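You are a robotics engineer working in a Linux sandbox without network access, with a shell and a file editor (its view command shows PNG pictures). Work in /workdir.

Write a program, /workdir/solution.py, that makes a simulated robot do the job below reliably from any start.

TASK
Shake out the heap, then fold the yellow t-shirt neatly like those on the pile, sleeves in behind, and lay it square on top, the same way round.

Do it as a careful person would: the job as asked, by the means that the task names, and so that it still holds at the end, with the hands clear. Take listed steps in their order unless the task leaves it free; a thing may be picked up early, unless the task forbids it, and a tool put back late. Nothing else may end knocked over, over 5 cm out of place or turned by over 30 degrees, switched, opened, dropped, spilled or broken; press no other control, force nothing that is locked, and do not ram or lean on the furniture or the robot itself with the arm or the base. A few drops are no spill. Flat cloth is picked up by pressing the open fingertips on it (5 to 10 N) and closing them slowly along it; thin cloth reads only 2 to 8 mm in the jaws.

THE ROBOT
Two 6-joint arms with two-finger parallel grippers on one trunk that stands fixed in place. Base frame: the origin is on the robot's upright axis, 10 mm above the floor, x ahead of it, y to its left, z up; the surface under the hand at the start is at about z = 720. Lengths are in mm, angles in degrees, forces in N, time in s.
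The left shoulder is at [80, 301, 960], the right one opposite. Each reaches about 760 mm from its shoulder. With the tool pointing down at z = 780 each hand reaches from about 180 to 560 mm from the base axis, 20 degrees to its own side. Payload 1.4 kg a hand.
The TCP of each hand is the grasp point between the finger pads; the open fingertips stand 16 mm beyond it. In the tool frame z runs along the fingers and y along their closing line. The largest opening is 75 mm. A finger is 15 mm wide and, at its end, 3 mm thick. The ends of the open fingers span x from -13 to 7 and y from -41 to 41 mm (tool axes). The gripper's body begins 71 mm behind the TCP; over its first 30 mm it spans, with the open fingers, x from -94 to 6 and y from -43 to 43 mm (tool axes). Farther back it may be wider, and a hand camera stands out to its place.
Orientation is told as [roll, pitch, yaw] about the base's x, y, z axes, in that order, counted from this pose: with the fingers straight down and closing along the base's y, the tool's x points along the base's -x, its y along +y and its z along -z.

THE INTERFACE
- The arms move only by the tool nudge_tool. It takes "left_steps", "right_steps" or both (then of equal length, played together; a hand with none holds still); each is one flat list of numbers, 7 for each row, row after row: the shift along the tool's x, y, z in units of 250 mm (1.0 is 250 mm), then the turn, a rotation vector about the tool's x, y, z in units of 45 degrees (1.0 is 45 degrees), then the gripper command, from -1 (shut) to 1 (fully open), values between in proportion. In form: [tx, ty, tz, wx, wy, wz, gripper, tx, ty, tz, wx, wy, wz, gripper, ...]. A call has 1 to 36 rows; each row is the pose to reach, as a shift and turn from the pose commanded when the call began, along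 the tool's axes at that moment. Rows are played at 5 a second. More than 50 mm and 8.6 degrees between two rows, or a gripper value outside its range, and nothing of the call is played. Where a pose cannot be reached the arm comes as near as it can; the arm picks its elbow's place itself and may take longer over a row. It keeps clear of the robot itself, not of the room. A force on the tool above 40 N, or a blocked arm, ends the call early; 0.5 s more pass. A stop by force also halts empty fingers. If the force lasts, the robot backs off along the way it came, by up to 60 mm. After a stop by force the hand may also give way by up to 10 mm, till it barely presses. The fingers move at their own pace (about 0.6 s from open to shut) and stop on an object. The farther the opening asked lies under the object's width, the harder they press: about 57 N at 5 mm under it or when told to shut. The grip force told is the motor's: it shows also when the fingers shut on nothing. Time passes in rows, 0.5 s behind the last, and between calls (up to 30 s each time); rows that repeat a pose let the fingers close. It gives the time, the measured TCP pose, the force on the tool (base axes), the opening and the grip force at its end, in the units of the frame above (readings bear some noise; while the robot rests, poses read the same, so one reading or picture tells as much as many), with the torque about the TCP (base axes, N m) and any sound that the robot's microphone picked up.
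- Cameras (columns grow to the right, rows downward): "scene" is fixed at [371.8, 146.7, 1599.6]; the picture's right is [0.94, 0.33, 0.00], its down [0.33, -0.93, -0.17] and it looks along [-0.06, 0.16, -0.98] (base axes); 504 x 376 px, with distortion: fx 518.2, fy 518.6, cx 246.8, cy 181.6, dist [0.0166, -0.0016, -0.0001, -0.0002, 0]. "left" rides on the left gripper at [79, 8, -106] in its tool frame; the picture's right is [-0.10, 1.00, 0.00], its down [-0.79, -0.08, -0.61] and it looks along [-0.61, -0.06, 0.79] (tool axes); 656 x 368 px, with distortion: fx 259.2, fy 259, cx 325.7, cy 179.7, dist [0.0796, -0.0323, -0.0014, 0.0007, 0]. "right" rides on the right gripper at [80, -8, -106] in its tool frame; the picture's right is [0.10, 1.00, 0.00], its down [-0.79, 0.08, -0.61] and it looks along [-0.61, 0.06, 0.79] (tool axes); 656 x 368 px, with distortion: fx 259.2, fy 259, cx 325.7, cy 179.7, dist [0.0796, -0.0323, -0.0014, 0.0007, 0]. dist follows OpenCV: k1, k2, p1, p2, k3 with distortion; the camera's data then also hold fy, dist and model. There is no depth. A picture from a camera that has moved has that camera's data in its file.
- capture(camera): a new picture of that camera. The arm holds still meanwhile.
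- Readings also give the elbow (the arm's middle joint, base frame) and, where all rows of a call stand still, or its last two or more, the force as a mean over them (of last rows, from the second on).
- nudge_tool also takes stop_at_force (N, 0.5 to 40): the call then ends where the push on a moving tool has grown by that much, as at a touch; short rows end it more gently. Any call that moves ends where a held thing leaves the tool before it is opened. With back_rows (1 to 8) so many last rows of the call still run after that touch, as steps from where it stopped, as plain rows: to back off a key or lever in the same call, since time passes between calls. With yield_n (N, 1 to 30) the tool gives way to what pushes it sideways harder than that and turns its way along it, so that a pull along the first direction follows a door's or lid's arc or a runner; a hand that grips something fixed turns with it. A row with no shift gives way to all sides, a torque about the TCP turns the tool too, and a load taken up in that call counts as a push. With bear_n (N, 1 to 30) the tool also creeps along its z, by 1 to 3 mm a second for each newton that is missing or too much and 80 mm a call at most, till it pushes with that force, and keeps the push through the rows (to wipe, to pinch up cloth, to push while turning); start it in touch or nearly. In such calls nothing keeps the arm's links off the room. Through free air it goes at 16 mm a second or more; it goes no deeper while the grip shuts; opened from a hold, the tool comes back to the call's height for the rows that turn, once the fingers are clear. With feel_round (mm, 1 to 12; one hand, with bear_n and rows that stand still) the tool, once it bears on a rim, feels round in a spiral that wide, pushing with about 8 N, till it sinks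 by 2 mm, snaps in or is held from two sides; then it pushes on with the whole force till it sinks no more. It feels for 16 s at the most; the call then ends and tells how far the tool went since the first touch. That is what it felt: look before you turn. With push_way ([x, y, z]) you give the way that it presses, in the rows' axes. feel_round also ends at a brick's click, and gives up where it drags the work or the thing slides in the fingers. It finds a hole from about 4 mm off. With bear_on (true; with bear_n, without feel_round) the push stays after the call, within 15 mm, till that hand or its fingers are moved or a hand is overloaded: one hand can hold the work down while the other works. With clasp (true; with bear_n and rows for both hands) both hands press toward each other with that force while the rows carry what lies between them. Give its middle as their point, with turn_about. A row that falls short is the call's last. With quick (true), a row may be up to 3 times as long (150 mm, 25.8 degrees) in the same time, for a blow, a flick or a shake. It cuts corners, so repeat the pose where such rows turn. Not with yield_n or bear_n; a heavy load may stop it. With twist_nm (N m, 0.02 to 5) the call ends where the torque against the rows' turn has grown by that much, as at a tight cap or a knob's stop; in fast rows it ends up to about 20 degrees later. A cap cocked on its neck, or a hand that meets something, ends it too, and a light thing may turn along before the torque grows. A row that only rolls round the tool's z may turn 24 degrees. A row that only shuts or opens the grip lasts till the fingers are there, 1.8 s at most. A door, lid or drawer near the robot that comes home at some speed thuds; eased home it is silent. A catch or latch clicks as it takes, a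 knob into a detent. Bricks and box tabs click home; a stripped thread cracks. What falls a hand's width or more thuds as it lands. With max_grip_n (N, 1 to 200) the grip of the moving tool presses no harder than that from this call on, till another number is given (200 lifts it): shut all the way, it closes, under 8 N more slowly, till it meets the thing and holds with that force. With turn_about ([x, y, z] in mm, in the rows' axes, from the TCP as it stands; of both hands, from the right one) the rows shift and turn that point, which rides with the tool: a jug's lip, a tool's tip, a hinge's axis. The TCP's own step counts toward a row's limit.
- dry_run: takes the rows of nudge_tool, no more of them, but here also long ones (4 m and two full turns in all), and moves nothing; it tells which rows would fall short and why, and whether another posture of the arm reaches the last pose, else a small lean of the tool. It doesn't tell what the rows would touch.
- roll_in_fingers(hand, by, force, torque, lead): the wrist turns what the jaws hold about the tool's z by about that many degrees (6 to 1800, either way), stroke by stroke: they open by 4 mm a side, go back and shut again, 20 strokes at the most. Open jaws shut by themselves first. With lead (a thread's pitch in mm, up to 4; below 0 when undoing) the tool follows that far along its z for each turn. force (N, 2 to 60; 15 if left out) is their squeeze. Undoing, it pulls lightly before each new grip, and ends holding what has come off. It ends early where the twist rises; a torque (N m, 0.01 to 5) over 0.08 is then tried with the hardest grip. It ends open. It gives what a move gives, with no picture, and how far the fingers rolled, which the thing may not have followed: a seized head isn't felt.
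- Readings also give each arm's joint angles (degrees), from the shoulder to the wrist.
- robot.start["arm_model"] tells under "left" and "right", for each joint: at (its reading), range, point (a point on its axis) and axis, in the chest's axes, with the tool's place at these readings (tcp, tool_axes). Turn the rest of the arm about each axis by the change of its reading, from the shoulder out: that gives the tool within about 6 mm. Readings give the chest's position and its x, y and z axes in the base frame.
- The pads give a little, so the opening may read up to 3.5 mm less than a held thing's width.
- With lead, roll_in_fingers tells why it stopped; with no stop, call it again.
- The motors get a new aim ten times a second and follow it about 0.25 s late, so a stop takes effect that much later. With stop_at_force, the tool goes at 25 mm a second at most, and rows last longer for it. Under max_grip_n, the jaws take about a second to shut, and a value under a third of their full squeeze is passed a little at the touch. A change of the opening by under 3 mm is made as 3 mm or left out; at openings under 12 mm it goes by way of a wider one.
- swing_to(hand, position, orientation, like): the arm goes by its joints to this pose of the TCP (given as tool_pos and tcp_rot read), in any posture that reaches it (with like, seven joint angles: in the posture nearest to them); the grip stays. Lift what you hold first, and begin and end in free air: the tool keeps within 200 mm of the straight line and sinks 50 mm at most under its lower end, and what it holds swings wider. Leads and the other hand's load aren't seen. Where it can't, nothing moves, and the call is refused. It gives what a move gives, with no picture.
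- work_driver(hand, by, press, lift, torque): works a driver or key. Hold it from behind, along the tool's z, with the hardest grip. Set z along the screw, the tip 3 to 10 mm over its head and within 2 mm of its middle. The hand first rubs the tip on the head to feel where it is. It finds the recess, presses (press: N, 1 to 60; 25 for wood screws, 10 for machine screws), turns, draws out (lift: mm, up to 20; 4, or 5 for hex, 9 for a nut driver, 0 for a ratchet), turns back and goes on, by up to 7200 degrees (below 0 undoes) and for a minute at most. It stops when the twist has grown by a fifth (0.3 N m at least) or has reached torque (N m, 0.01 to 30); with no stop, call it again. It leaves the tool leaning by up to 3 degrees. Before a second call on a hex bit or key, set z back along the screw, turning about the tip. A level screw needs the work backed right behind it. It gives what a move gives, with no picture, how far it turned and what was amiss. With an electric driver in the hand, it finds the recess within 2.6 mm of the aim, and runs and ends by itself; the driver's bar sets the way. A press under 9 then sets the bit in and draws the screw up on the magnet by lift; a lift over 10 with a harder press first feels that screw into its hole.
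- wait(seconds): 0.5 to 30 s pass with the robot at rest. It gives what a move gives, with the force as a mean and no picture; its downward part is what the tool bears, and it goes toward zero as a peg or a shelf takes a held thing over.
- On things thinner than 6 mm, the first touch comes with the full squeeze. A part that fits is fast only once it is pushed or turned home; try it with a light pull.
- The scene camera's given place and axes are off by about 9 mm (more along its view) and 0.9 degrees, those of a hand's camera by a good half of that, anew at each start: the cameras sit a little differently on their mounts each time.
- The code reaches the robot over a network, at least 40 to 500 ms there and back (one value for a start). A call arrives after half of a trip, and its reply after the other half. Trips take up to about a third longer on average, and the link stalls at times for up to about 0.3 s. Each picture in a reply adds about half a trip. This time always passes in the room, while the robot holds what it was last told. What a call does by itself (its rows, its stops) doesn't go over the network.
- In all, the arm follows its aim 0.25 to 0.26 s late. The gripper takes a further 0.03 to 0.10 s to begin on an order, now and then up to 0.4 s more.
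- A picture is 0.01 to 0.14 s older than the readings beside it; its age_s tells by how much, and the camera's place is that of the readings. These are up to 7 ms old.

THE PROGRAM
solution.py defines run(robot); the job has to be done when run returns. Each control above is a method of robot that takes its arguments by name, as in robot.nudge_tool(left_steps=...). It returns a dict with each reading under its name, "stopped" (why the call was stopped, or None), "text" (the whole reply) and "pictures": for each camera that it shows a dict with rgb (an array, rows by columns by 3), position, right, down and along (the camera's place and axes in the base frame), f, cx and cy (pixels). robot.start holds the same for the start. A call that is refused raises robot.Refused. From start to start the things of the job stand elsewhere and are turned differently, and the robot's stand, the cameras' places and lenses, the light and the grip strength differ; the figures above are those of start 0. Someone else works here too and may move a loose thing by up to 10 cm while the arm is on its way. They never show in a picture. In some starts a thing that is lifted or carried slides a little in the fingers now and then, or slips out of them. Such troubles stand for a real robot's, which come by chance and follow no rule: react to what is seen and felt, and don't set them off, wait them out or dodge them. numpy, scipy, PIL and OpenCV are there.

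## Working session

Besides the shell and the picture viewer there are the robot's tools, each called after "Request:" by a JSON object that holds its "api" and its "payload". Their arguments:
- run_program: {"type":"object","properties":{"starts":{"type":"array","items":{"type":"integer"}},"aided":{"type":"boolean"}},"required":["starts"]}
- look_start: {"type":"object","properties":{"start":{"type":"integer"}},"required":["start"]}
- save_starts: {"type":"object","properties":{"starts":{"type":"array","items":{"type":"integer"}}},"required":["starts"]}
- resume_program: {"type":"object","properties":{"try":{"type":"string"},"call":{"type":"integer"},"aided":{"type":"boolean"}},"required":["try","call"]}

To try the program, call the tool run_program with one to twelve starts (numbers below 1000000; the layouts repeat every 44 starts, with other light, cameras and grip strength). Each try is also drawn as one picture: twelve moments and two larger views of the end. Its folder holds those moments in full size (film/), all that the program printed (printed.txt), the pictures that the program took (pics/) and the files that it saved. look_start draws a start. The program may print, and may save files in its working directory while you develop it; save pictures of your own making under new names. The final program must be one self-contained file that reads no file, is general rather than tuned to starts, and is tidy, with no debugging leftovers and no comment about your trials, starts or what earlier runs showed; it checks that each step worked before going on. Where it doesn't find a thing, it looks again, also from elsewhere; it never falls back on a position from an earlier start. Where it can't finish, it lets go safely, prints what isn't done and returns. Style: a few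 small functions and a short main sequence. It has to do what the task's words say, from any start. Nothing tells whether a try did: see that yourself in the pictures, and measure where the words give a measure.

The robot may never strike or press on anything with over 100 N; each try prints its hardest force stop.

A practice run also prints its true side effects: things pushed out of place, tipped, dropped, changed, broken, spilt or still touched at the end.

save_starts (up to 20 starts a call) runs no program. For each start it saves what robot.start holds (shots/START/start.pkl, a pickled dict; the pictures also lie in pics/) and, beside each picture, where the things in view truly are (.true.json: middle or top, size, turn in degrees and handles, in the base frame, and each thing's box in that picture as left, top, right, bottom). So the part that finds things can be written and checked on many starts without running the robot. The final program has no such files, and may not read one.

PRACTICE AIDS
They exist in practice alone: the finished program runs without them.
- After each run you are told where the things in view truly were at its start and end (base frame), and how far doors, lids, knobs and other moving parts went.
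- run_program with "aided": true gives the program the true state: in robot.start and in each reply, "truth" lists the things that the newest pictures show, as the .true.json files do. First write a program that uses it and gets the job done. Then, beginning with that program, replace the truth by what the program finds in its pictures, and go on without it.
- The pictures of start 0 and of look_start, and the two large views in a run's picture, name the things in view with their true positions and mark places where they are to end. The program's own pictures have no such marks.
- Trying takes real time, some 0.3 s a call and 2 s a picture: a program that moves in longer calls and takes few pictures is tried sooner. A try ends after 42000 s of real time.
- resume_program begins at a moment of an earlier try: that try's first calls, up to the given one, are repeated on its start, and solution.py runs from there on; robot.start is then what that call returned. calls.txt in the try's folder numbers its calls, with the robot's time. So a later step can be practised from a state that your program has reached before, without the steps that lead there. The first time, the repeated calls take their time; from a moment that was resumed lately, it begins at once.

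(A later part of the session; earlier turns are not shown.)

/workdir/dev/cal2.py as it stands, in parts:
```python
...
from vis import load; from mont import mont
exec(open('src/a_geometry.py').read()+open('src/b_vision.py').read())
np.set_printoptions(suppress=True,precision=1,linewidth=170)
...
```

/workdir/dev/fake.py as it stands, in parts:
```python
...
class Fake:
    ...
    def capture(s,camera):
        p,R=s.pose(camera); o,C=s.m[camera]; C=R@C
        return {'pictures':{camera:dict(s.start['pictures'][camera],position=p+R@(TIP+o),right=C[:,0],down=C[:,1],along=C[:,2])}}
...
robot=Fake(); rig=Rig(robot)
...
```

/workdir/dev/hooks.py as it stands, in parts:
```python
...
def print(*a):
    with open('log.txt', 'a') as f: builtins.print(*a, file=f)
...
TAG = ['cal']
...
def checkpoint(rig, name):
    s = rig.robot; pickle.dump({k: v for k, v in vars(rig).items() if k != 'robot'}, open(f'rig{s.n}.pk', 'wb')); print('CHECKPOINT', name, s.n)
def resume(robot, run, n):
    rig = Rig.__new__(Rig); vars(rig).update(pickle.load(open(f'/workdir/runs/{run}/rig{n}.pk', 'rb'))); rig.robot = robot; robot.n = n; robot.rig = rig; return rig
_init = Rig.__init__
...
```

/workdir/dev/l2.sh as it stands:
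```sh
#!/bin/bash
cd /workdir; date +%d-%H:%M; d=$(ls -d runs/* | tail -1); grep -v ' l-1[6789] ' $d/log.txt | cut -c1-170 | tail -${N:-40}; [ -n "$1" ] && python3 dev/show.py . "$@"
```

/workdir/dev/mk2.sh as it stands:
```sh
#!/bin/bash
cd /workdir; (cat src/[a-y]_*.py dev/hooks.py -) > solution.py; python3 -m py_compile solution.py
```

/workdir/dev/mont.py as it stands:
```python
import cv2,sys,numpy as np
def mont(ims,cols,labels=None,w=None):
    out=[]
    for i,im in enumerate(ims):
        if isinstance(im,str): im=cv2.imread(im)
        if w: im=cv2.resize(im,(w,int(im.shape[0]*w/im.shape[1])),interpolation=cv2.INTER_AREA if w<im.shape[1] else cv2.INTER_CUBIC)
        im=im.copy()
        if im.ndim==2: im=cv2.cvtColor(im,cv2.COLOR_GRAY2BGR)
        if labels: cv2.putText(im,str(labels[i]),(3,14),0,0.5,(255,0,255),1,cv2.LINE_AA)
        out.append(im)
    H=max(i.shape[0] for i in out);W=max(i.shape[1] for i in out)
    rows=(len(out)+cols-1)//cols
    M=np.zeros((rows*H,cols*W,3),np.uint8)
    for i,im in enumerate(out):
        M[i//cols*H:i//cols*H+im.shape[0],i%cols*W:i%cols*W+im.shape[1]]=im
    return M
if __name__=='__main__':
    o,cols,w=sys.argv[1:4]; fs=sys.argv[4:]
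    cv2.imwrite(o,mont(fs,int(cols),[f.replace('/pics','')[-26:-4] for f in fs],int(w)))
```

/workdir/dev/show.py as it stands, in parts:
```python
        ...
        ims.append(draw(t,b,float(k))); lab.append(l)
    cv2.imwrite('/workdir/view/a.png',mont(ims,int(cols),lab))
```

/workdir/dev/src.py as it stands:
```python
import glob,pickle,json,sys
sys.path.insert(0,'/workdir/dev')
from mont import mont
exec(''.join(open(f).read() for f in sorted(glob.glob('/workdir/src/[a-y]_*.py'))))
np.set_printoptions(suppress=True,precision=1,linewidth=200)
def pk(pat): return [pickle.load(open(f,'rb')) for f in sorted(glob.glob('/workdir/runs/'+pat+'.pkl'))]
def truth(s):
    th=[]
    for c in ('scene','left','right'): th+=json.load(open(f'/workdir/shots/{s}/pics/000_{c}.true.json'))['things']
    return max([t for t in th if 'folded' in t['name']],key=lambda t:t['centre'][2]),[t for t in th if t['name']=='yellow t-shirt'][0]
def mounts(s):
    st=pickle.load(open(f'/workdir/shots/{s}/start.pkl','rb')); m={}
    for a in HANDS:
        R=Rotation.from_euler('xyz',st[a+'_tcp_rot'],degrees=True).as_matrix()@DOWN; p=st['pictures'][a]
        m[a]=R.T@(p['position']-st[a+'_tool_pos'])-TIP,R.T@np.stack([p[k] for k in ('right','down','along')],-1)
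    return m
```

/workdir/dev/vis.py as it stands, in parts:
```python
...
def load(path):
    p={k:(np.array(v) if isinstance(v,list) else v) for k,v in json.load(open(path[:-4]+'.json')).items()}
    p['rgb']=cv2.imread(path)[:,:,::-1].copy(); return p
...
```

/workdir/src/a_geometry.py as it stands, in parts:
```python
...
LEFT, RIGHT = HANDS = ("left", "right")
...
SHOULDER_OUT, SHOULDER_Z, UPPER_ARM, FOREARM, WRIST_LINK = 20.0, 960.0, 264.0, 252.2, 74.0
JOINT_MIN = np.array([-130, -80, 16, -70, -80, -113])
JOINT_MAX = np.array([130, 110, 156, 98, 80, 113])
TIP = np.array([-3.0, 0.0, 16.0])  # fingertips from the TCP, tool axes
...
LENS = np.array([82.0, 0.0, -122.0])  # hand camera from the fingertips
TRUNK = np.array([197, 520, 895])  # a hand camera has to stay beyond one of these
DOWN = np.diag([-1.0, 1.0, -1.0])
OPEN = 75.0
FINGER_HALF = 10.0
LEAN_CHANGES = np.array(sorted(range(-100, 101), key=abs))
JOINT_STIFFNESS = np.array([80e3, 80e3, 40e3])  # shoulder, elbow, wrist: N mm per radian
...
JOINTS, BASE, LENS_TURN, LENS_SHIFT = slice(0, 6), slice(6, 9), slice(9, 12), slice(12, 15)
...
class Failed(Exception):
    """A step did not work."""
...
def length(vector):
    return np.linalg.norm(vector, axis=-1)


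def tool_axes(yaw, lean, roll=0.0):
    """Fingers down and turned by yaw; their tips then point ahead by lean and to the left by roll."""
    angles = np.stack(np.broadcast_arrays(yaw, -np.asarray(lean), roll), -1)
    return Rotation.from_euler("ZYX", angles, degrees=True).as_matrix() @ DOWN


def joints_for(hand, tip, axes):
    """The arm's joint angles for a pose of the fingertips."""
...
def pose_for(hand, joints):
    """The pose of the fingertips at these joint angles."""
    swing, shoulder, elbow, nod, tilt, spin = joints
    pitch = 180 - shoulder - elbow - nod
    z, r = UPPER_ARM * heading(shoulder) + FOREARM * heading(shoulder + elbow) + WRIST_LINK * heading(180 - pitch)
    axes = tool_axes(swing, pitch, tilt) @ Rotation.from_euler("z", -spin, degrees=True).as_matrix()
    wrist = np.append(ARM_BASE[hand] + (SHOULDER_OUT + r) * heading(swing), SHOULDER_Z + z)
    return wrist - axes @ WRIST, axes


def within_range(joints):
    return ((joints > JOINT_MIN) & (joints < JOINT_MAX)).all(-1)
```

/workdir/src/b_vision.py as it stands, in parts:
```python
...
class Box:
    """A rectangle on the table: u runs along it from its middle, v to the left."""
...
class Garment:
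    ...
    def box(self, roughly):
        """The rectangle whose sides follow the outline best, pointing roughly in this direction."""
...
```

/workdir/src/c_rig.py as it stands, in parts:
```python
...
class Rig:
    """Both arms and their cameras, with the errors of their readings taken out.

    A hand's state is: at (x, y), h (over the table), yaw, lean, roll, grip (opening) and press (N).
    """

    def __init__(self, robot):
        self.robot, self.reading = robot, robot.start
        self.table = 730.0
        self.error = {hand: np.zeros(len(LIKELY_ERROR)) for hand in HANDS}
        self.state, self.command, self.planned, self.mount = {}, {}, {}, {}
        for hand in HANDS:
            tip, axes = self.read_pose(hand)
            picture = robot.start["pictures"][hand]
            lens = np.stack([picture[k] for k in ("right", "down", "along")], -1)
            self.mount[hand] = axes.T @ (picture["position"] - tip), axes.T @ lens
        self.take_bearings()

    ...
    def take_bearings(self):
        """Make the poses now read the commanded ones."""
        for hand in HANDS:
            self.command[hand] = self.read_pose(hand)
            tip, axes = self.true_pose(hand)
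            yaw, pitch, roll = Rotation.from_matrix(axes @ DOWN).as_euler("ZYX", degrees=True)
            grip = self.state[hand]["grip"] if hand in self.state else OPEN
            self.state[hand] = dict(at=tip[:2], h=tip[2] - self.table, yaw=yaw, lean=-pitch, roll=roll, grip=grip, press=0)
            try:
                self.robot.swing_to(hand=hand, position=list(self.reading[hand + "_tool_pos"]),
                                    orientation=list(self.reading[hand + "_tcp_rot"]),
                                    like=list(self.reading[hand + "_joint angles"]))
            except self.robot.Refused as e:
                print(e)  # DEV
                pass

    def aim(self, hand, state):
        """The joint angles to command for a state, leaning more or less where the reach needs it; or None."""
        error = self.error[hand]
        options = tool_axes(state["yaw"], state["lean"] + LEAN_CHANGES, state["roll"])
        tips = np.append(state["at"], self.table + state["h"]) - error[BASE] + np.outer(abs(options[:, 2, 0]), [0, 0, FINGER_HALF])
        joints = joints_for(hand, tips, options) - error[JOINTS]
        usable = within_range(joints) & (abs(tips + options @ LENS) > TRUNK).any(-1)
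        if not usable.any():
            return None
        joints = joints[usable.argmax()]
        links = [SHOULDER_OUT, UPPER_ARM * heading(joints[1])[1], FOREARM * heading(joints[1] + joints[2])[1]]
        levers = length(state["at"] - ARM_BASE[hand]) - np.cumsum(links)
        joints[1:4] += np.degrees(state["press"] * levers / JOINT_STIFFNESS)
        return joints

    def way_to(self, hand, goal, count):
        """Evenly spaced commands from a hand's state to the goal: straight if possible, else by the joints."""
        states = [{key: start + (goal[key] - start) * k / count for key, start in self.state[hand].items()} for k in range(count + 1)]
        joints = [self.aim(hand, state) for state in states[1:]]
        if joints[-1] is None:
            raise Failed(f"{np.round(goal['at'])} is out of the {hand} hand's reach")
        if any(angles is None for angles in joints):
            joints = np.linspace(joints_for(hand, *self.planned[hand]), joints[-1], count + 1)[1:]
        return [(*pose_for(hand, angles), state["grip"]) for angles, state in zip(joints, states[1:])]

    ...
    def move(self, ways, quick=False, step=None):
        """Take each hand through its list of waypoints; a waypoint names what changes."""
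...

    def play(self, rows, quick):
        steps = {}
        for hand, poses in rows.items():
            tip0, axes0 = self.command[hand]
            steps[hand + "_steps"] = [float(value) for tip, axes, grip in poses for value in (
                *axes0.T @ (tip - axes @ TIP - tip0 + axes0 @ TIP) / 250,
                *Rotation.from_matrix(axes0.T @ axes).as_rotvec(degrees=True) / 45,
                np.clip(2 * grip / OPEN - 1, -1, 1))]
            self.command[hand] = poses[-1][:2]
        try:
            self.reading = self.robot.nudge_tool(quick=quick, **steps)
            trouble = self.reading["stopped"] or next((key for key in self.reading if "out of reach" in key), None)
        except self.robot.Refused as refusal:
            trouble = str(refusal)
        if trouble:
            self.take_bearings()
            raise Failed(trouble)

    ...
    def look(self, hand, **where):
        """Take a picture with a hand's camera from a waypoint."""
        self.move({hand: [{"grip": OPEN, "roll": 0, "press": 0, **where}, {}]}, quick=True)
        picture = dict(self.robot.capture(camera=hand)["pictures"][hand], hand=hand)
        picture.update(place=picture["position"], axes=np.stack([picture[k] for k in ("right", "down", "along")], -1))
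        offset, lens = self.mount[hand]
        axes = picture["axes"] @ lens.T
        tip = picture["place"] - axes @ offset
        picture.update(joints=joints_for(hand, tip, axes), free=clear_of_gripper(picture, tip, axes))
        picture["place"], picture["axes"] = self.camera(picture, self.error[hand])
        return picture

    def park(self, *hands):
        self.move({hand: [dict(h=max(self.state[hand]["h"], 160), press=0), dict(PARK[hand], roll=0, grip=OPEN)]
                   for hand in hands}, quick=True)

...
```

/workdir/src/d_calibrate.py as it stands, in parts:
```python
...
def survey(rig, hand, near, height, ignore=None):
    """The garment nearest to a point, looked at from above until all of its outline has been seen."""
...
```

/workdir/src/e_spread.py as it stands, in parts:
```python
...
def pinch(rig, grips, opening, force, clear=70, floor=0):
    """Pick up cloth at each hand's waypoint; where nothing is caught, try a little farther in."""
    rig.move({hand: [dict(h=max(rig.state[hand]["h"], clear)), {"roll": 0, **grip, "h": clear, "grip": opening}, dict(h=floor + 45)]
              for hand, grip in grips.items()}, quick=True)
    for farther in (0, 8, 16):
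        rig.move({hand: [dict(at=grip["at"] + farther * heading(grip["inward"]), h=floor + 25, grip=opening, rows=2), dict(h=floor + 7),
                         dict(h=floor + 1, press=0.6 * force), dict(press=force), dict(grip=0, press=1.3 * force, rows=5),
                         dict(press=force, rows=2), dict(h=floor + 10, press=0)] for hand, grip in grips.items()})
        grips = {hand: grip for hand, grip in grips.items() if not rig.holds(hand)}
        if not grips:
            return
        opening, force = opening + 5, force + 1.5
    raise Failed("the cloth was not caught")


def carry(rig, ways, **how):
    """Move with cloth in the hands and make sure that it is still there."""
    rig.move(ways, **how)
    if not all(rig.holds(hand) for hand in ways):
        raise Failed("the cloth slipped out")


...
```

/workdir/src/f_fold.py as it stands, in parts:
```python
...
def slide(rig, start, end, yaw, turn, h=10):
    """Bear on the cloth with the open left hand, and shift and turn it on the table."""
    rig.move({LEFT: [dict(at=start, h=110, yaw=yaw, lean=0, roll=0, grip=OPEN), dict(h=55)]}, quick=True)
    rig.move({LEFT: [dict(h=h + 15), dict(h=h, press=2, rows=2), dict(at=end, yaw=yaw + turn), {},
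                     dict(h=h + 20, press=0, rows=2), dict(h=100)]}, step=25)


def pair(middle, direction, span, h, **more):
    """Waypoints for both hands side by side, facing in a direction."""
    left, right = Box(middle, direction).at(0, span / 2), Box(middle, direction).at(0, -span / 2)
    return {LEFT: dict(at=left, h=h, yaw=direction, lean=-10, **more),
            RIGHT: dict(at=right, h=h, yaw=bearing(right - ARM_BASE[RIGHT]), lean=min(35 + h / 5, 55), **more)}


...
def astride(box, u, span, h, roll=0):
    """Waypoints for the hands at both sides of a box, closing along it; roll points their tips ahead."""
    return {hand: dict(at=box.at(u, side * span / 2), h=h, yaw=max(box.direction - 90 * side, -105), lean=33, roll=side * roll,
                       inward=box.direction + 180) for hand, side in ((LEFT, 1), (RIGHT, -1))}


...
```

View /workdir/view/a.png

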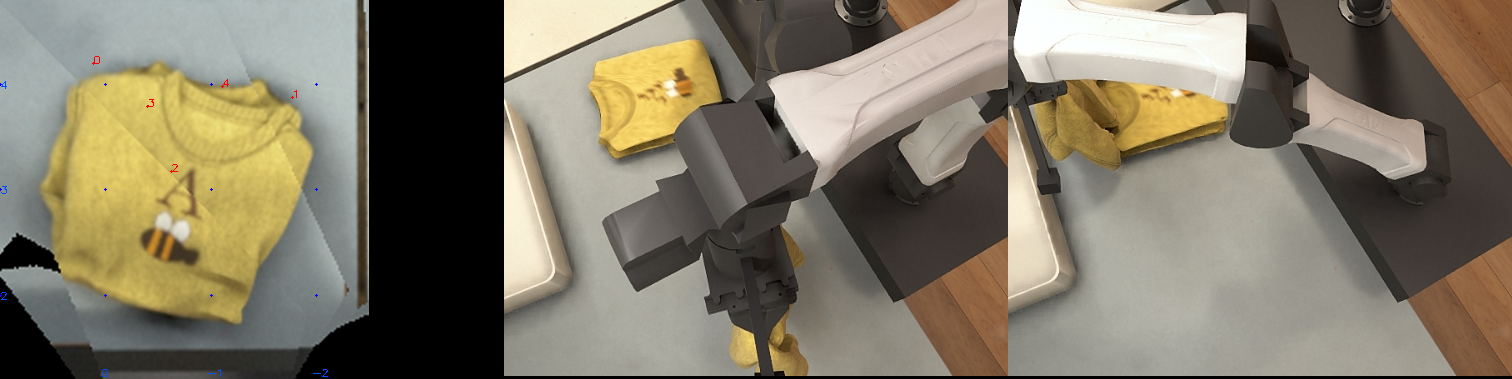

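```bash
cd /workdir
python3 - <<'E'
s=open('src/a_geometry.py').read()
s=s.replace('''def tool_axes(yaw, lean, roll=0.0):
    """Fingers down and turned by yaw; their tips then point ahead by lean and to the left by roll."""''','''def tool_axes(yaw, lean, roll=0.0, spin=0.0):
    """Fingers down and turned by yaw; their tips then point ahead by lean and to the left by roll, and spin."""''')
s=s.replace('''degrees=True).as_matrix() @ DOWN


def joints_for''','''degrees=True).as_matrix() @ spun @ DOWN


def joints_for''').replace('''roll), -1)
    return Rot''','''roll), -1)
    spun = Rotation.from_euler("z", spin, degrees=True).as_matrix()
    return Rot''')
s=s.replace('''tool_axes(swing, pitch, tilt) @ Rotation.from_euler("z", -spin, degrees=True).as_matrix()''','tool_axes(swing, pitch, tilt, spin)')
open('src/a_geometry.py','w').write(s)
s=open('src/c_rig.py').read()
s=s.replace('roll=roll, grip=grip','roll=roll, spin=0, grip=grip').replace('LEAN_CHANGES, state["roll"])','LEAN_CHANGES, state["roll"], state["spin"])').replace('"roll": 0, "press"','"roll": 0, "spin": 0, "press"').replace('roll=0, grip=OPEN','roll=0, spin=0, grip=OPEN').replace('yaw, lean, roll, grip (','yaw, lean, roll, spin, grip (')
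s=s.replace('''        usable = within_range(joints) &''','''        joints[:, 5] = joints[:, 5].clip(JOINT_MIN[5] + 1, JOINT_MAX[5] - 1)
        usable = within_range(joints) &''')
open('src/c_rig.py','w').write(s)
s=open('dev/hooks.py').read()
s=s.replace("robot.n = n; robot.rig = rig; return rig","robot.n = n; robot.rig = rig; [v.setdefault('spin', 0) for v in rig.state.values()]; return rig")
open('dev/hooks.py','w').write(s)
E
python3 - <<'E'
exec(open('/workdir/dev/src.py').read())
st=pickle.load(open('/workdir/shots/2/start.pkl','rb')); print([j['range'] for j in st['arm_model']['left']['joints']] if 'joints' in st['arm_model']['left'] else st['arm_model']['left'])
for hand,at,h,yaw,lean in ((LEFT,(265,455),10,-84,30),(LEFT,(250,370),250,-80,70),(LEFT,(440,410),40,-75,50),(LEFT,(400,10),70,-100,55),(LEFT,(480,-90),70,-65,55),(LEFT,(420,110),70,-116,55),(RIGHT,(280,320),10,96,30),(RIGHT,(280,320),10,80,40),(RIGHT,(470,260),40,80,55),(RIGHT,(400,-160),70,80,55),(RIGHT,(480,-260),70,115,55)):
    for spin in (-90,0,90,180):
        R=tool_axes(yaw,lean,0,spin); j=joints_for(hand,np.array([*at,730+h]),R)
        print(hand,at,spin,'cam',(R@[1,0,0]).round(1),j.round(),within_range(j))
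E
```

```text
{'at': [-4.61, 5.11, 0.0, 100.44, 74.61, 90.22, -4.59], 'range': [[-148.0, 173.0], [-88.0, 118.0], [0.0, 0.0], [2.0, 175.0], [-88.0, 88.0], [2.0, 178.0], [-118.0, 118.0]], 'point': [[60.0, 300.0, -40.9], [79.9, 301.6, 0.0], [79.9, 301.6, 0.0], [103.4, 303.5, 263.0], [354.7, 323.7, 255.1], [393.8, 326.9, 181.0], [354.3, 323.9, 145.8]], 'axis': [[0.0, 0.0, -1.0], [-0.0804, 0.9968, 0.0], [0.0, 0.0, 0.0], [-0.0804, 0.9968, 0.0], [-0.0804, 0.9968, 0.0], [0.9968, 0.0804, -0.0028], [0.0032, -0.0037, 1.0]], 'slides': [False, False, False, False, False, False, False], 'tcp': [309.9, 324.3, 14.9], 'tool_axes': [[-1.0, -0.0004, 0.0032], [-0.0004, 1.0, 0.0037], [-0.0032, 0.0037, -1.0]]}
left (265, 455) -90 cam [ 1.   0.1 -0. ] [ 57.  36. 110.  59. -18. 125.] False
left (265, 455) 0 cam [-0.1  0.9 -0.5] [  47.   32.  110.   59.  -22. -135.] False
left (265, 455) 90 cam [-1.  -0.1 -0. ] [ 47.  43.  95.  63. -22. -45.] True
left (265, 455) 180 cam [ 0.1 -0.9  0.5] [ 56.  47.  95.  63. -19.  36.] True
left (250, 370) -90 cam [ 1.   0.2 -0. ] [ 63.  21. 101. 123. -35. 105.] False
left (250, 370) 0 cam [-0.1  0.3 -0.9] [  54.   20.   92.  131.  -42. -161.] False
left (250, 370) 90 cam [-1.  -0.2 -0. ] [ 51.  31.  85. 125. -45. -68.] False
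left (250, 370) 180 cam [ 0.1 -0.3  0.9] [ 58.  32.  94. 118. -39.  17.] False
left (440, 410) -90 cam [ 1.   0.3 -0. ] [ 38.  52.  80.  73. -45. 147.] False
left (440, 410) 0 cam [-0.2  0.6 -0.8] [  32.   51.   71.   76.  -47. -115.] False
left (440, 410) 90 cam [-1.  -0.3 -0. ] [ 34.  66.  50.  85. -47. -28.] True
left (440, 410) 180 cam [ 0.2 -0.6  0.8] [ 39.  65.  61.  80. -45.  56.] True
left (400, 10) -90 cam [ 1.  -0.2 -0. ] [ -23.   36.  106.   21.  -53. -159.] False
left (400, 10) 0 cam [ 0.1  0.6 -0.8] [-25.  37.  93.  30. -52. -65.] True
left (400, 10) 90 cam [-1.   0.2 -0. ] [-20.  49.  80.  37. -54.  18.] True
left (400, 10) 180 cam [-0.1 -0.6  0.8] [-18.  47.  93.  28. -54. 104.] True
left (480, -90) -90 cam [ 0.9  0.4 -0. ] [ -40.   45.   97.  -14.  -20. -105.] True
left (480, -90) 0 cam [-0.2  0.5 -0.8] [-37.  45.  85.  -1. -23. -17.] True
left (480, -90) 90 cam [-0.9 -0.4 -0. ] [-31.  50.  84.  -4. -27.  69.] True
left (480, -90) 180 cam [ 0.2 -0.5  0.8] [-34.  50.  97. -18. -25. 161.] False
left (420, 110) -90 cam [ 0.9 -0.4 -0. ] [ -6.  51.  77.  78. -50. 147.] False
left (420, 110) 0 cam [ 0.3  0.5 -0.8] [ -10.   51.   67.   83.  -52. -116.] False
left (420, 110) 90 cam [-0.9  0.4 -0. ] [ -9.  66.  45.  91. -52. -28.] True
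left (420, 110) 180 cam [-0.3 -0.5  0.8] [ -5.  65.  58.  85. -50.  56.] True
right (280, 320) -90 cam [-1.  -0.1 -0. ] [ 63.  90.   0.  65.  16. -61.] False
right (280, 320) 0 cam [ 0.1 -0.9 -0.5] [68. 87.  0. 65. 13. 25.] False
right (280, 320) 90 cam [ 1.   0.1 -0. ] [ 70.  77.  25.  50.  13. 113.] True
right (280, 320) 180 cam [-0.1  0.9  0.5] [  65.   75.   34.   45.   15. -152.] False
right (280, 320) -90 cam [-1.   0.2 -0. ] [ 64.  74.  39.  28.  10. -78.] True
right (280, 320) 0 cam [-0.1 -0.8 -0.6] [69. 79. 22. 39.  7.  8.] True
right (280, 320) 90 cam [ 1.  -0.2 -0. ] [73. 69. 49. 22.  5. 96.] True
right (280, 320) 180 cam [0.1 0.8 0.6] [  68.   67.   60.   14.    8. -171.] False
right (470, 260) -90 cam [-1.   0.2 -0. ] [ 44.  88.  13.  30.  29. -67.] False
right (470, 260) 0 cam [-0.1 -0.6 -0.8] [48. 80. 22. 28. 25. 19.] True
right (470, 260) 90 cam [ 1.  -0.2 -0. ] [ 51.  70.  51.   8.  24. 108.] True
right (470, 260) 180 cam [0.1 0.6 0.8] [  46.   76.   47.    8.   27. -159.] False
right (400, -160) -90 cam [-1.   0.2 -0. ] [ -2.  37. 103.  29.  54. -13.] True
right (400, -160) 0 cam [-0.1 -0.6 -0.8] [  3.  25. 114.  23.  53.  68.] True
right (400, -160) 90 cam [ 1.  -0.2 -0. ] [  0.  26. 126.  15.  54. 163.] False
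right (400, -160) 180 cam [0.1 0.6 0.8] [ -6.  38. 113.  22.  55. -98.] True
right (480, -260) -90 cam [-0.9 -0.4 -0. ] [ -9.  90.   0. 129.  43.  49.] False
right (480, -260) 0 cam [ 0.2 -0.5 -0.8] [ -9.  75.  22. 121.  43. 140.] False
right (480, -260) 90 cam [ 0.9  0.4 -0. ] [ -14.   72.   37.  113.   39. -125.] False
right (480, -260) 180 cam [-0.2  0.5  0.8] [-13.  94.   0. 128.  40. -36.] False
```

```bash
cd /workdir; python3 - <<'E'
s=open('src/f_fold.py').read()
s=s[:s.index('def pair')]+'''def astride(box, u, v, span, h, lean, spin=0, **more):
    """Waypoints for the hands at both sides of a box, leaning toward each other; spin rolls what they hold forward."""
    return {hand: dict(at=box.at(u, v + side * span / 2), h=h, yaw=box.direction - 68 * side, lean=lean, spin=side * spin,
                       inward=box.direction, **more) for hand, side in ((LEFT, 1), (RIGHT, -1))}


def together(waypoints):
    return {hand: [point[hand] for point in waypoints] for hand in HANDS}


def fold_across(rig, strip):
    """Lift the hem, which draws the strip nearer, and lay it over toward the collar."""
    span = strip.size[1] - 45
    pinch(rig, astride(strip, 22 - strip.size[0] / 2, 0, span, 0, 20), 32, 5)
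    edge = Box((250, 270), 17)
    way = [(20, 30, 70, 30, 0), (0, -25, 160, 35, 0), (0, -10, 248, 40, 0), (70, 0, 205, 45, 40), (120, 0, 135, 50, 80),
           (170, 0, 60, 55, 110), (195, 0, 36, 55, 110), (215, 0, 32, 55, 110)]
    carry(rig, together([astride(edge, u, v, span, h, lean, spin) for u, v, h, lean, spin in way[:3]]), step=30)
    snap(rig, 'up')  # DEV
    carry(rig, together([astride(edge, u, v, span, h, lean, spin) for u, v, h, lean, spin in way[3:]]), step=30)
    snap(rig, 'up')  # DEV
    rig.move(together([astride(edge, 218, 0, span, 32, 55, 110, grip=14, rows=3), astride(edge, 235, 0, span + 50, 50, 55, 110, rows=2),
                       astride(edge, 235, 0, span + 90, 100, 55, 110)]))
'''
open('src/f_fold.py','w').write(s)
s=open('src/e_spread.py').read()
s=s.replace('{"roll": 0, **grip','{"roll": 0, "spin": 0, **grip')
open('src/e_spread.py','w').write(s)
E
python3 dev/fake.py <<'E'
snap=lambda *a:0
rig.park(LEFT,RIGHT)
fold_across(rig,Box((448,399),6.5,(415,173)))
E
dev/mk2.sh <<'E'
def main(robot):
    rig = resume(robot, '039_start7', 174); pile = Box(*rig.pb); TAG[0]='sd'
    fold_across(rig, Box((448,399),6.5,(415,173))); rig.park(RIGHT)
    b = survey(rig, LEFT, np.array([400,330]), 15, pile).box(0); print(b.middle, b.direction, b.size)
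    checkpoint(rig, 'packet')
E
```

```text
rows 6 gap 193@0 camh 328 camx 999 l [227. 635. 967.] lean -0..10 r [ 284. -480.  987.] lean -0..10
rows 10 gap 59@9 camh 99 camx 138 l [252. 449. 792.] lean 10..20 r [268. 303. 792.] lean 10..38
rows 14 gap 59@13 camh 24 camx 195 l [252. 449. 757.] lean 20..20 r [268. 303. 757.] lean 31..37Traceback (most recent call last):
  File "/workdir/dev/fake.py", line 31, in <module>
    if __name__=='__main__': exec(sys.stdin.read())
                             ~~~~^^^^^^^^^^^^^^^^^^
  File "<string>", line 3, in <module>
  File "<string>", line 721, in fold_across
  File "<string>", line 538, in carry
  File "<string>", line 321, in move
  File "<string>", line 309, in rows_to
Failed: there is no smooth way for the arm
```

```bash
cd /workdir; python3 - <<'E'
s=open('src/c_rig.py').read()
a=s.index('    def way_to'); b=s.index('    def play')
s=s[:a]+'''    def way_to(self, hand, start, goal, count):
        """Evenly spaced joint angles and openings from one state to another: straight if possible."""
        states = [{key: value + (goal[key] - value) * k / count for key, value in start.items()} for k in range(1, count + 1)]
        aims = {k: joints for k, state in enumerate(states, 1) if (joints := self.aim(hand, state)) is not None}
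        if count not in aims:
            raise Failed(f"{np.round(goal['at'])} is out of the {hand} hand's reach")
        return [np.append(aims[min(n for n in aims if n >= k)], state["grip"]) for k, state in enumerate(states, 1)]

    def move(self, ways, quick=False, step=None):
        """Take each hand through its list of waypoints; a waypoint names what changes."""
        step, turn = step or (110 if quick else 45), 24 if quick else 8
        state = dict(self.state)
        rows = {hand: [np.append(joints_for(hand, *self.command[hand]), state[hand]["grip"])] for hand in ways}
        for points in zip(*ways.values()):
            goals = {hand: {key: np.asarray(point.get(key, value), float) for key, value in state[hand].items()}
                     for hand, point in zip(ways, points)}
            count = max(max(point.get("rows", 1), steps_between(hand, rows[hand][-1], *self.way_to(hand, state[hand], goals[hand], 1), step, turn))
                        for hand, point in zip(ways, points))
            for aims in zip(*[self.way_to(hand, state[hand], goals[hand], count) for hand in ways]):
                parts = max(steps_between(hand, rows[hand][-1], aim, 147 if quick else 48, turn) for hand, aim in zip(ways, aims))
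                for hand, aim in zip(ways, aims):
                    rows[hand] += list(np.linspace(rows[hand][-1], aim, parts + 1)[1:])
            state.update(goals)
        self.state = state
        for first in range(1, len(rows[hand]), 36):
            self.play({hand: [(*pose_for(hand, row[:6]), row[6]) for row in rows[hand][first:first + 36]] for hand in ways}, quick)

'''+s[b:]
s=s.replace("self.state, self.command, self.planned, self.mount = {}, {}, {}, {}","self.state, self.command, self.mount = {}, {}, {}")
s=s.replace("(abs(tips + options @ LENS) > TRUNK).any(-1)","np.all([(abs(tips + options @ part) > TRUNK).any(-1) for part in (LENS, MOTOR)], 0)")
open('src/c_rig.py','w').write(s)
s=open('src/a_geometry.py').read()
s=s.replace("TRUNK = np.array([197, 520, 895])  # a hand camera has to stay","MOTOR = np.array([-72.0, 0.0, -110.0])  # the far end of the gripper's body\nTRUNK = np.array([197, 520, 895])  # camera and motor have to stay")
s=s.replace('''def within_range''','''def steps_between(hand, start, end, step, turn):
    """In how many even steps the joints get from start to end, if the tool may only move and turn so far in each."""
    for count in range(1, 200):
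        tips, axes = map(np.array, zip(*[pose_for(hand, joints[:6]) for joints in np.linspace(start, end, count + 1)]))
        turns = Rotation.from_matrix(axes[1:] @ axes[:-1].transpose(0, 2, 1)).magnitude()
        if length(np.diff(tips - axes @ TIP, axis=0)).max() < step and turns.max() < np.radians(turn):
            break
    return count


def within_range''')
open('src/a_geometry.py','w').write(s)
E
time python3 dev/fake.py <<'E'
snap=lambda *a:0
rig.park(LEFT,RIGHT)
fold_across(rig,Box((448,399),6.5,(415,173)))
E
dev/mk2.sh <<'E'
def main(robot):
    rig = resume(robot, '039_start7', 174); pile = Box(*rig.pb); TAG[0]='sd'
    fold_across(rig, Box((448,399),6.5,(415,173))); rig.park(RIGHT)
    b = survey(rig, LEFT, np.array([400,330]), 15, pile).box(0); print(b.middle, b.direction, b.size)
    checkpoint(rig, 'packet')
E
```

```text
rows 7 gap 193@0 camh 328 camx 999 l [227. 635. 967.] lean -0..10 r [ 284. -480.  987.] lean -0..10
rows 14 gap 59@13 camh 99 camx 142 l [252. 449. 792.] lean 10..20 r [268. 303. 792.] lean 10..38
rows 14 gap 59@13 camh 24 camx 195 l [252. 449. 757.] lean 20..20 r [268. 303. 757.] lean 31..37
rows 20 gap 19@8 camh 87 camx 154 l [226. 331. 995.] lean 8..40 r [271. 187. 995.] lean 27..40Traceback (most recent call last):
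  File "/workdir/dev/fake.py", line 31, in <module>
    if __name__=='__main__': exec(sys.stdin.read())
                             ~~~~^^^^^^^^^^^^^^^^^^
  File "<string>", line 3, in <module>
  File "<string>", line 722, in fold_across
  File "<string>", line 537, in carry
  File "<string>", line 319, in move
  File "<string>", line 319, in <genexpr>
  File "<string>", line 308, in way_to
Failed: [474. 272.] is out of the right hand's reach

real	0m0.674s
user	0m0.799s
sys	0m0.051s
```

```bash
cd /workdir; python3 - <<'E'
s=open('src/f_fold.py').read()
s=s.replace("roll=0, grip=OPEN), dict(h=55)","roll=0, spin=0, grip=OPEN), dict(h=55)")
s=s[:s.index('def fold_across')]+'''def fold_across(rig, strip):
    """Lift the hem, which draws the strip nearer, and lay it over toward the collar."""
    span = strip.size[1] - 45
    hem = Box(strip.at(-strip.size[0] / 2, 0), strip.direction)
    pinch(rig, astride(hem, 22, 0, span, 0, 20), 32, 5)
    way = [(22, 70, 30, 0), (10, 160, 35, 0), (5, 248, 40, 0), (70, 205, 45, 40), (120, 135, 50, 80),
           (170, 60, 55, 110), (195, 36, 55, 110), (215, 32, 55, 110)]
    carry(rig, together([astride(hem, u, 0, span, h, lean, spin) for u, h, lean, spin in way[:3]]), step=30)
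    snap(rig, 'up')  # DEV
    carry(rig, together([astride(hem, u, 0, span, h, lean, spin) for u, h, lean, spin in way[3:]]), step=30)
    snap(rig, 'up')  # DEV
    rig.move(together([astride(hem, 218, 0, span, 32, 55, 110, grip=14, rows=3), astride(hem, 235, 0, span + 50, 50, 55, 110, rows=2),
                       astride(hem, 235, 0, span + 90, 100, 55, 110)]))
'''
open('src/f_fold.py','w').write(s)
E
python3 dev/fake.py <<'E'
snap=lambda *a:0
rig.park(LEFT,RIGHT)
fold_across(rig,Box((455,305),0,(415,173)))
E
dev/mk2.sh <<'E'
def main(robot):
    rig = resume(robot, '037_start7', 168); pile = Box(*rig.pb); TAG[0]='sd'
    slide(rig,np.array([462,413.]),np.array([470,300.]),-90,0,h=7)
    b = survey(rig, LEFT, np.array([400,330]), 8, pile).box(0); print(b.middle, b.direction, b.size)
    checkpoint(rig, 'slid')
    fold_across(rig, b); rig.park(RIGHT)
    b = survey(rig, LEFT, np.array([400,330]), 15, pile).box(0); print(b.middle, b.direction, b.size)
    checkpoint(rig, 'packet')
E
```

```text
rows 7 gap 193@0 camh 328 camx 999 l [227. 635. 967.] lean -0..10 r [ 284. -480.  987.] lean -0..10
rows 12 gap 21@11 camh 131 camx 139 l [266. 377. 792.] lean 10..20 r [266. 233. 792.] lean 10..23
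rows 13 gap 19@0 camh 66 camx 219 l [266. 377. 757.] lean 20..20 r [266. 233. 757.] lean 16..21
rows 12 gap 32@0 camh 114 camx 210 l [249. 377. 995.] lean 22..37 r [248. 229. 995.] lean 23..40
rows 22 gap 81@0 camh 128 camx 246 l [455. 380. 775.] lean -16..39 r [455. 230. 775.] lean -16..40
rows 7 gap 132@1 camh 128 camx 361 l [475. 425. 843.] lean -16..-16 r [475. 185. 843.] lean -16..-16
```

Request:
{"api": "resume_program", "payload": {"try": "037_start7", "call": 168, "aided": true}}

```text
start 7: the program ran to its end; ended at 262 s after 9 calls; force stops 0; side effects: none; picture: runs/043_start7/film.png
truly, at the start (base frame, mm): yellow t-shirt middle [401.0, 321.0, 771.0], its own corners (two of the hem, then the upper outer ends) [[406.0, 242.0, 741.0], [397.0, 314.0, 741.0], [499.0, 371.0, 741.0], [324.0, 266.0, 741.0]], the middle of its top edge [423.0, 405.0, 745.0], 20% lying open; folded yellow t-shirt middle [319.0, -70.0, 771.0], turned -103.0 degrees; folded yellow t-shirt middle [329.0, -70.0, 750.0], turned -105.0 degrees
truly, at the end (base frame, mm): yellow t-shirt middle [484.0, 335.0, 749.0], its own corners (two of the hem, then the upper outer ends) [[285.0, 378.0, 764.0], [289.0, 421.0, 760.0], [562.0, 302.0, 772.0], [572.0, 320.0, 751.0]], the middle of its top edge [674.0, 298.0, 742.0], 49% lying open; folded yellow t-shirt middle [329.0, -70.0, 750.0], turned -105.0 degrees; folded yellow t-shirt middle [319.0, -70.0, 771.0], turned -103.0 degrees
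CRASH
```

```bash
cd /workdir; dev/l2.sh sd 2 1 230 150
```

```text
04-03:29
[169 t=248 w=1] L [464 415  61] l-1 e[2 2 6] g74.8 
[170 t=252 w=20] L [470 302  96] l-1 e[ 0  1 -4] g74.8 
[174] survey sd area 72420 print 0.000 ([[285, 378], [289, 421], [562, 302], [572, 320], [674, 298]], 0.49, 44)
[460.3 331.5] -13.729982945622767 [410.2 175.7]
CHECKPOINT slid 174
[175 t=260 w=26] L [296 437  74] l20 e[-1 -2 25] g32.2 R [283 341  79] l79 e[17 32 24] g32.8  right hand out of reach, approached as far as the arm can: row 15 (row 15: t
Traceback (most recent call last):
  File "solution.py", line 774, in run
    try: main(Spy(robot))
         ~~~~^^^^^^^^^^^^
  File "solution.py", line 788, in main
    fold_across(rig, b); rig.park(RIGHT)
    ~~~~~~~~~~~^^^^^^^^
  File "solution.py", line 717, in fold_across
    pinch(rig, astride(hem, 22, 0, span, 0, 20), 32, 5)
    ~~~~~^^^^^^^^^^^^^^^^^^^^^^^^^^^^^^^^^^^^^^^^^^^^^^
  File "solution.py", line 522, in pinch
    rig.move({hand: [dict(h=max(rig.state[hand]["h"], clear)), {"roll": 0, "spin": 0, **grip, "h": clear, "grip": opening}, dict(h=floor + 45)]
    ~~~~~~~~^^^^^^^^^^^^^^^^^^^^^^^^^^^^^^^^^^^^^^^^^^^^^^^^^^^^^^^^^^^^^^^^^^^^^^^^^^^^^^^^^^^^^^^^^^^^^^^^^^^^^^^^^^^^^^^^^^^^^^^^^^^^^^^^^^^
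  File "solution.py", line 328, in move
    self.play({hand: [(*pose_for(hand, row[:6]), row[6]) for row in rows[hand][first:first + 36]] for hand in ways}, quick)
    ~~~~~~~~~^^^^^^^^^^^^^^^^^^^^^^^^^^^^^^^^^^^^^^^^^^^^^^^^^^^^^^^^^^^^^^^^^^^^^^^^^^^^^^^^^^^^^^^^^^^^^^^^^^^^^^^^^^^^^^
  File "solution.py", line 346, in play
    raise Failed(trouble)
<run_path>.Failed: right hand out of reach, approached as far as the arm can
```

View /workdir/view/a.png

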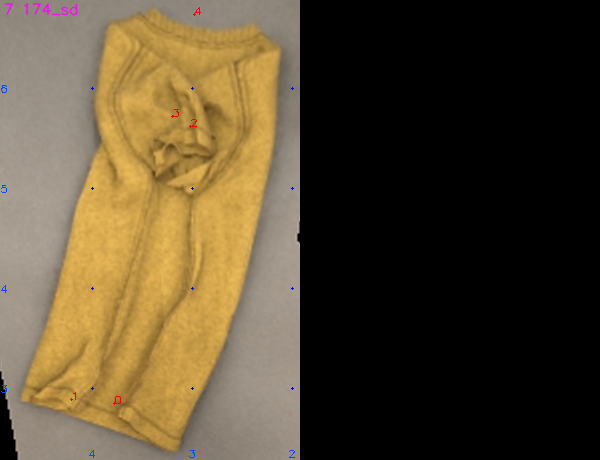

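```bash
cd /workdir; python3 - <<'E'
s=open('src/c_rig.py').read()
a=s.index('    def aim'); b=s.index('        joints = joints[usable.argmax()]')
s=s[:a]+'''    def aim(self, hand, state):
        """The joint angles to command for a state, turning and leaning the hand where it must; or None."""
        error = self.error[hand]
        options = tool_axes(state["yaw"] + EVASIONS[:, 0], state["lean"] + EVASIONS[:, 1], state["roll"], state["spin"])
        tips = np.append(state["at"], self.table + state["h"]) - error[BASE] + np.outer(abs(options[:, 2, 0]), [0, 0, FINGER_HALF])
        joints = joints_for(hand, tips, options) - error[JOINTS]
        joints[:, 5] = joints[:, 5].clip(JOINT_MIN[5] + 1, JOINT_MAX[5] - 1)
        usable = within_range(joints)
        for part in (tips + options @ LENS, tips + options @ MOTOR):
            usable &= (abs(part) > TRUNK).any(-1) & (part[:, 2] > self.table + 38)
        if not usable.any():
            return None
'''+s[b:]
s=s.replace('''            count = max(max(point.get("rows", 1), steps_between(hand, rows[hand][-1], *self.way_to(hand, state[hand], goals[hand], 1), step, turn))
                        for hand, point in zip(ways, points))
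''','''            count = max(point.get("rows", 1) for point in points)
            for hand in () if quick else ways:
                count = max(count, steps_between(hand, rows[hand][-1], *self.way_to(hand, state[hand], goals[hand], 1), step, turn))
''').replace("aim, 147 if quick else 48, turn)","aim, max(step, 48), turn)")
s=s.replace('a waypoint names what changes."""','a waypoint names what changes. Quick moves go by the joints."""')
open('src/c_rig.py','w').write(s)
s=open('src/a_geometry.py').read()
s=s.replace("LEAN_CHANGES = np.array(sorted(range(-100, 101), key=abs))","EVASIONS = np.array(sorted(product(range(-30, 31, 3), range(-50, 61)), key=lambda e: np.hypot(*e)))  # of yaw and lean")
s=s.replace("[-130, -80, 16,","[-130, -80, 19,")
open('src/a_geometry.py','w').write(s)
E
time python3 dev/fake.py <<'E'
snap=lambda *a:0
rig.park(LEFT,RIGHT)
fold_across(rig,Box((460,305),0,(415,173)))
E
dev/mk2.sh <<'E'
def main(robot):
    rig = resume(robot, '043_start7', 174); pile = Box(*rig.pb); TAG[0]='sd'
    slide(rig,np.array([315,388.]),np.array([292,305.]),-20,20,h=5)
    b = survey(rig, LEFT, np.array([400,330]), 8, pile).box(0); print(b.middle, b.direction, b.size)
    checkpoint(rig, 'slid')
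    fold_across(rig, b); rig.park(RIGHT)
    b = survey(rig, LEFT, np.array([400,330]), 15, pile).box(0); print(b.middle, b.direction, b.size)
    checkpoint(rig, 'packet')
E
```

```text
rows 7 gap 193@0 camh 328 camx 999 l [227. 635. 967.] lean -0..10 r [ 284. -480.  987.] lean -0..10
rows 12 gap 21@11 camh 131 camx 184 l [271. 377. 792.] lean 9..20 r [271. 233. 792.] lean 10..23
rows 13 gap 21@2 camh 64 camx 224 l [271. 377. 757.] lean 20..20 r [271. 233. 757.] lean 17..22
rows 11 gap 32@0 camh 114 camx 215 l [252. 379. 995.] lean 23..38 r [253. 229. 995.] lean 23..40
rows 19 gap 111@0 camh 128 camx 251 l [460. 380. 775.] lean -16..39 r [460. 230. 775.] lean -16..40
rows 7 gap 132@1 camh 128 camx 366 l [480. 425. 843.] lean -16..-16 r [480. 185. 843.] lean -16..-16
real	0m1.177s
user	0m1.279s
sys	0m0.072s
```

Request:
{"api": "resume_program", "payload": {"try": "043_start7", "call": 174, "aided": true}}

```text
start 7: the program ran to its end; ended at 292 s after 18 calls; force stops 0; side effects: none; picture: runs/044_start7/film.png
truly, at the start (base frame, mm): yellow t-shirt middle [401.0, 321.0, 771.0], its own corners (two of the hem, then the upper outer ends) [[406.0, 242.0, 741.0], [397.0, 314.0, 741.0], [499.0, 371.0, 741.0], [324.0, 266.0, 741.0]], the middle of its top edge [423.0, 405.0, 745.0], 20% lying open; folded yellow t-shirt middle [319.0, -70.0, 771.0], turned -103.0 degrees; folded yellow t-shirt middle [329.0, -70.0, 750.0], turned -105.0 degrees
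truly, at the end (base frame, mm): yellow t-shirt middle [389.0, 301.0, 755.0], its own corners (two of the hem, then the upper outer ends) [[485.0, 256.0, 756.0], [487.0, 366.0, 757.0], [394.0, 277.0, 766.0], [393.0, 308.0, 750.0]], the middle of its top edge [499.0, 297.0, 744.0], 29% lying open
```

```bash
cd /workdir; dev/l2.sh sd 2 1 230 150
```

```text
04-03:32
[175 t=258 w=1] L [322 386  61] l0 e[ 7 -2  6] g74.8 
[176 t=262 w=15] L [291 304  99] l-1 e[-1 -1 -1] g74.8 
[180] survey sd area 73252 print 0.000 ([[267, 291], [258, 333], [558, 300], [566, 320], [670, 312]], 0.49, 43)
[448.9 303.5] 1.4796446864998702 [418.  173.1]
CHECKPOINT slid 180
[181 t=270 w=20] L [259 367  50] l18 e[-1  5  2] g32.2 R [272 230  61] l22 e[ 8 -5 12] g31.6 
[182 t=274 w=43] L [259 365  13] l20 e[-1  3 -1] g1.7 R [266 230   9] l21 e[ 2 -5 -5] g1.7 
[183 t=277 w=64] L [244 365 252] l33 e[ 0  3 -2] g1.7 R [248 232 247] l39 e[ 2 -2 -8] g1.7 
[184] own [[228, 278, 993], [247, 337, 999], [394, 281, 774], [394, 307, 752], [499, 297, 744]] open 0.32 top 275
[185 t=282 w=102] L [453 371  33] l-24 e[ 0  3 -1] g1.7 R [455 241  40] l-26 e[-2  1  5] g1.7 
[186] own [[487, 259, 751], [485, 365, 762], [396, 278, 767], [394, 308, 750], [499, 297, 744]] open 0.28 top 66
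[187 t=285 w=121] L [475 413 105] l-26 e[3 0 2] g13.9 R [478 198 104] l-26 e[0 3 2] g14.5 
[188 t=288 w=125] R [ 293 -477  238] l10 e[ 4  3 -4] g75.1 
[192] survey sd area 42432 print 0.000 ([[485, 256], [487, 366], [394, 277], [393, 308], [499, 297]], 0.29, 67)
[385.  304.1] -0.5897444876381278 [206.1 206.5]
CHECKPOINT packet 192
```

View /workdir/view/a.png

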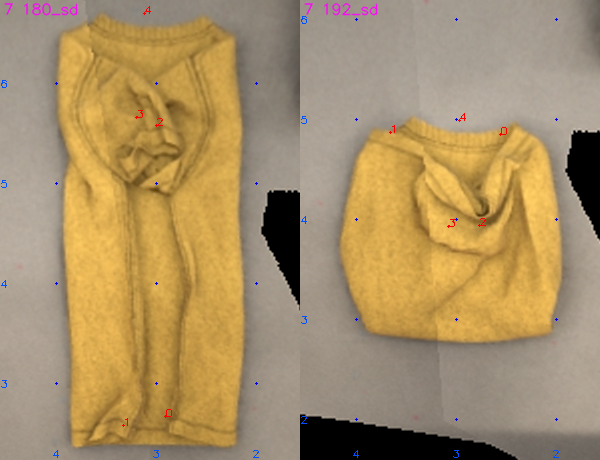

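```bash
cd /workdir; python3 - <<'E'
s=open('src/f_fold.py').read()
s=s[:s.index('def astride')]+'''def astride(box, u, span, h, lean, spin=0, tilt=0, **more):
    """Waypoints for the hands at both sides of a box, leaning toward each other and closing along it.

    tilt points their tips ahead; spin rolls what they hold forward.
    """
    return {hand: dict(at=box.at(u, side * span / 2), h=h, yaw=box.direction - 72 * side, lean=lean, roll=side * tilt,
                       spin=side * spin, **more) for hand, side in ((LEFT, 1), (RIGHT, -1))}


def together(*waypoints):
    return {hand: [point[hand] for point in waypoints] for hand in HANDS}


def nip(rig, edge, span, depth, force):
    """Take an edge through all its layers: one finger of each hand pins them, the other sweeps in along the table."""
    def jaws(opening, h, **more):
        return astride(edge, depth - opening / 2, span, h, 22, tilt=12, grip=opening, **more)

    wide = depth + 20
    rig.move(together(jaws(wide, 130), jaws(wide, 60)), quick=True)
    rig.move(together(jaws(wide, 30), jaws(wide, 12), jaws(wide, 4, press=0.6 * force), jaws(wide, 4, press=force),
                      jaws(0, 1, rows=7), jaws(0, 1, rows=2), jaws(0, 12, press=0)))


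def fold_across(rig, strip):
    """Lift the hem, which draws the strip nearer, and lay it over toward the collar."""
    span = strip.size[1] - 48
    hem = Box(strip.at(-strip.size[0] / 2, 0), strip.direction)
    nip(rig, hem, span, 25, 5)
    way = [(22, 70, 30, 0), (10, 160, 35, 0), (5, 255, 40, 0), (70, 210, 45, 40), (125, 140, 50, 80),
           (180, 60, 55, 110), (205, 36, 55, 110), (225, 32, 55, 110)]
    carry(rig, together(*[astride(hem, u, span, h, lean, spin) for u, h, lean, spin in way[:3]]), step=30)
    snap(rig, 'up'); hands(rig)  # DEV
    carry(rig, together(*[astride(hem, u, span, h, lean, spin) for u, h, lean, spin in way[3:]]), step=30)
    snap(rig, 'up')  # DEV
    rig.move(together(astride(hem, 228, span, 32, 55, 110, grip=16, rows=3), astride(hem, 245, span + 50, 50, 55, 110, rows=2),
                      astride(hem, 245, span + 90, 100, 55, 110)))
'''
open('src/f_fold.py','w').write(s)
E
cat >> dev/hooks.py <<'E'
def hands(rig, name='h'):
    ims = [rig.robot.capture(camera=a)['pictures'][a]['rgb'][60:, 130:530, ::-1] for a in HANDS]
    cv2.imwrite(f'{rig.robot.n:03d}_{name}.hands.png', np.hstack(ims))
E
python3 - <<'E'
s=open('/workdir/dev/show.py').read()
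s=s.replace("    cv2.imwrite('/workdir/view/a.png'","""    for f in sorted(glob.glob(f'/workdir/runs/{run}*/*.hands.png')) if 'h' in pat.split(',') else []:
        for im in np.hsplit(cv2.imread(f),2): ims.append(im.copy()); lab.append(f.split('start')[-1][:-10])
    cv2.imwrite('/workdir/view/a.png'""")
open('/workdir/dev/show.py','w').write(s)
E
python3 dev/fake.py <<'E'
hands=snap=lambda *a:0
rig.park(LEFT,RIGHT)
fold_across(rig,Box((448.9,303.5),1.5,(418,173)))
E
dev/mk2.sh <<'E'
def main(robot):
    rig = resume(robot, '044_start7', 180); pile = Box(*rig.pb); TAG[0]='sd'
    fold_across(rig,Box((448.9,303.5),1.5,(418,173))); rig.park(RIGHT)
    b = survey(rig, LEFT, np.array([400,330]), 15, pile).box(0); print(b.middle, b.direction, b.size)
    checkpoint(rig, 'packet')
E
```

```text
rows 7 gap 193@0 camh 328 camx 999 l [227. 635. 967.] lean -0..10 r [ 284. -480.  987.] lean -0..10
rows 11 gap 6@9 camh 144 camx 167 l [236. 369. 807.] lean 10..22 r [239. 228. 807.] lean 10..23
rows 14 gap 3@13 camh 67 camx 191 l [257. 368. 759.] lean 17..23 r [261. 229. 759.] lean 19..22
rows 12 gap 23@0 camh 111 camx 205 l [ 237.  370. 1002.] lean 25..37 r [ 243.  224. 1002.] lean 25..40
rows 19 gap 98@0 camh 128 camx 244 l [456. 377. 775.] lean -16..37 r [460. 230. 775.] lean -16..40
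rows 7 gap 130@2 camh 128 camx 364 l [475. 423. 843.] lean -16..-16 r [481. 186. 843.] lean -16..-16
```

Request:
{"api": "resume_program", "payload": {"try": "044_start7", "call": 180, "aided": true}}

```text
start 7: the program ran to its end; ended at 270 s after 3 calls; force stops 0; side effects: none; picture: runs/045_start7/film.png
truly, at the start (base frame, mm): yellow t-shirt middle [401.0, 321.0, 771.0], its own corners (two of the hem, then the upper outer ends) [[406.0, 242.0, 741.0], [397.0, 314.0, 741.0], [499.0, 371.0, 741.0], [324.0, 266.0, 741.0]], the middle of its top edge [423.0, 405.0, 745.0], 20% lying open; folded yellow t-shirt middle [319.0, -70.0, 771.0], turned -103.0 degrees; folded yellow t-shirt middle [329.0, -70.0, 750.0], turned -105.0 degrees
truly, at the end (base frame, mm): yellow t-shirt middle [473.0, 310.0, 749.0], its own corners (two of the hem, then the upper outer ends) [[267.0, 291.0, 763.0], [258.0, 333.0, 761.0], [558.0, 300.0, 772.0], [566.0, 320.0, 751.0]], the middle of its top edge [670.0, 312.0, 742.0], 49% lying open; folded yellow t-shirt middle [319.0, -70.0, 771.0], turned -103.0 degrees; folded yellow t-shirt middle [329.0, -70.0, 750.0], turned -105.0 degrees
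CRASH
```

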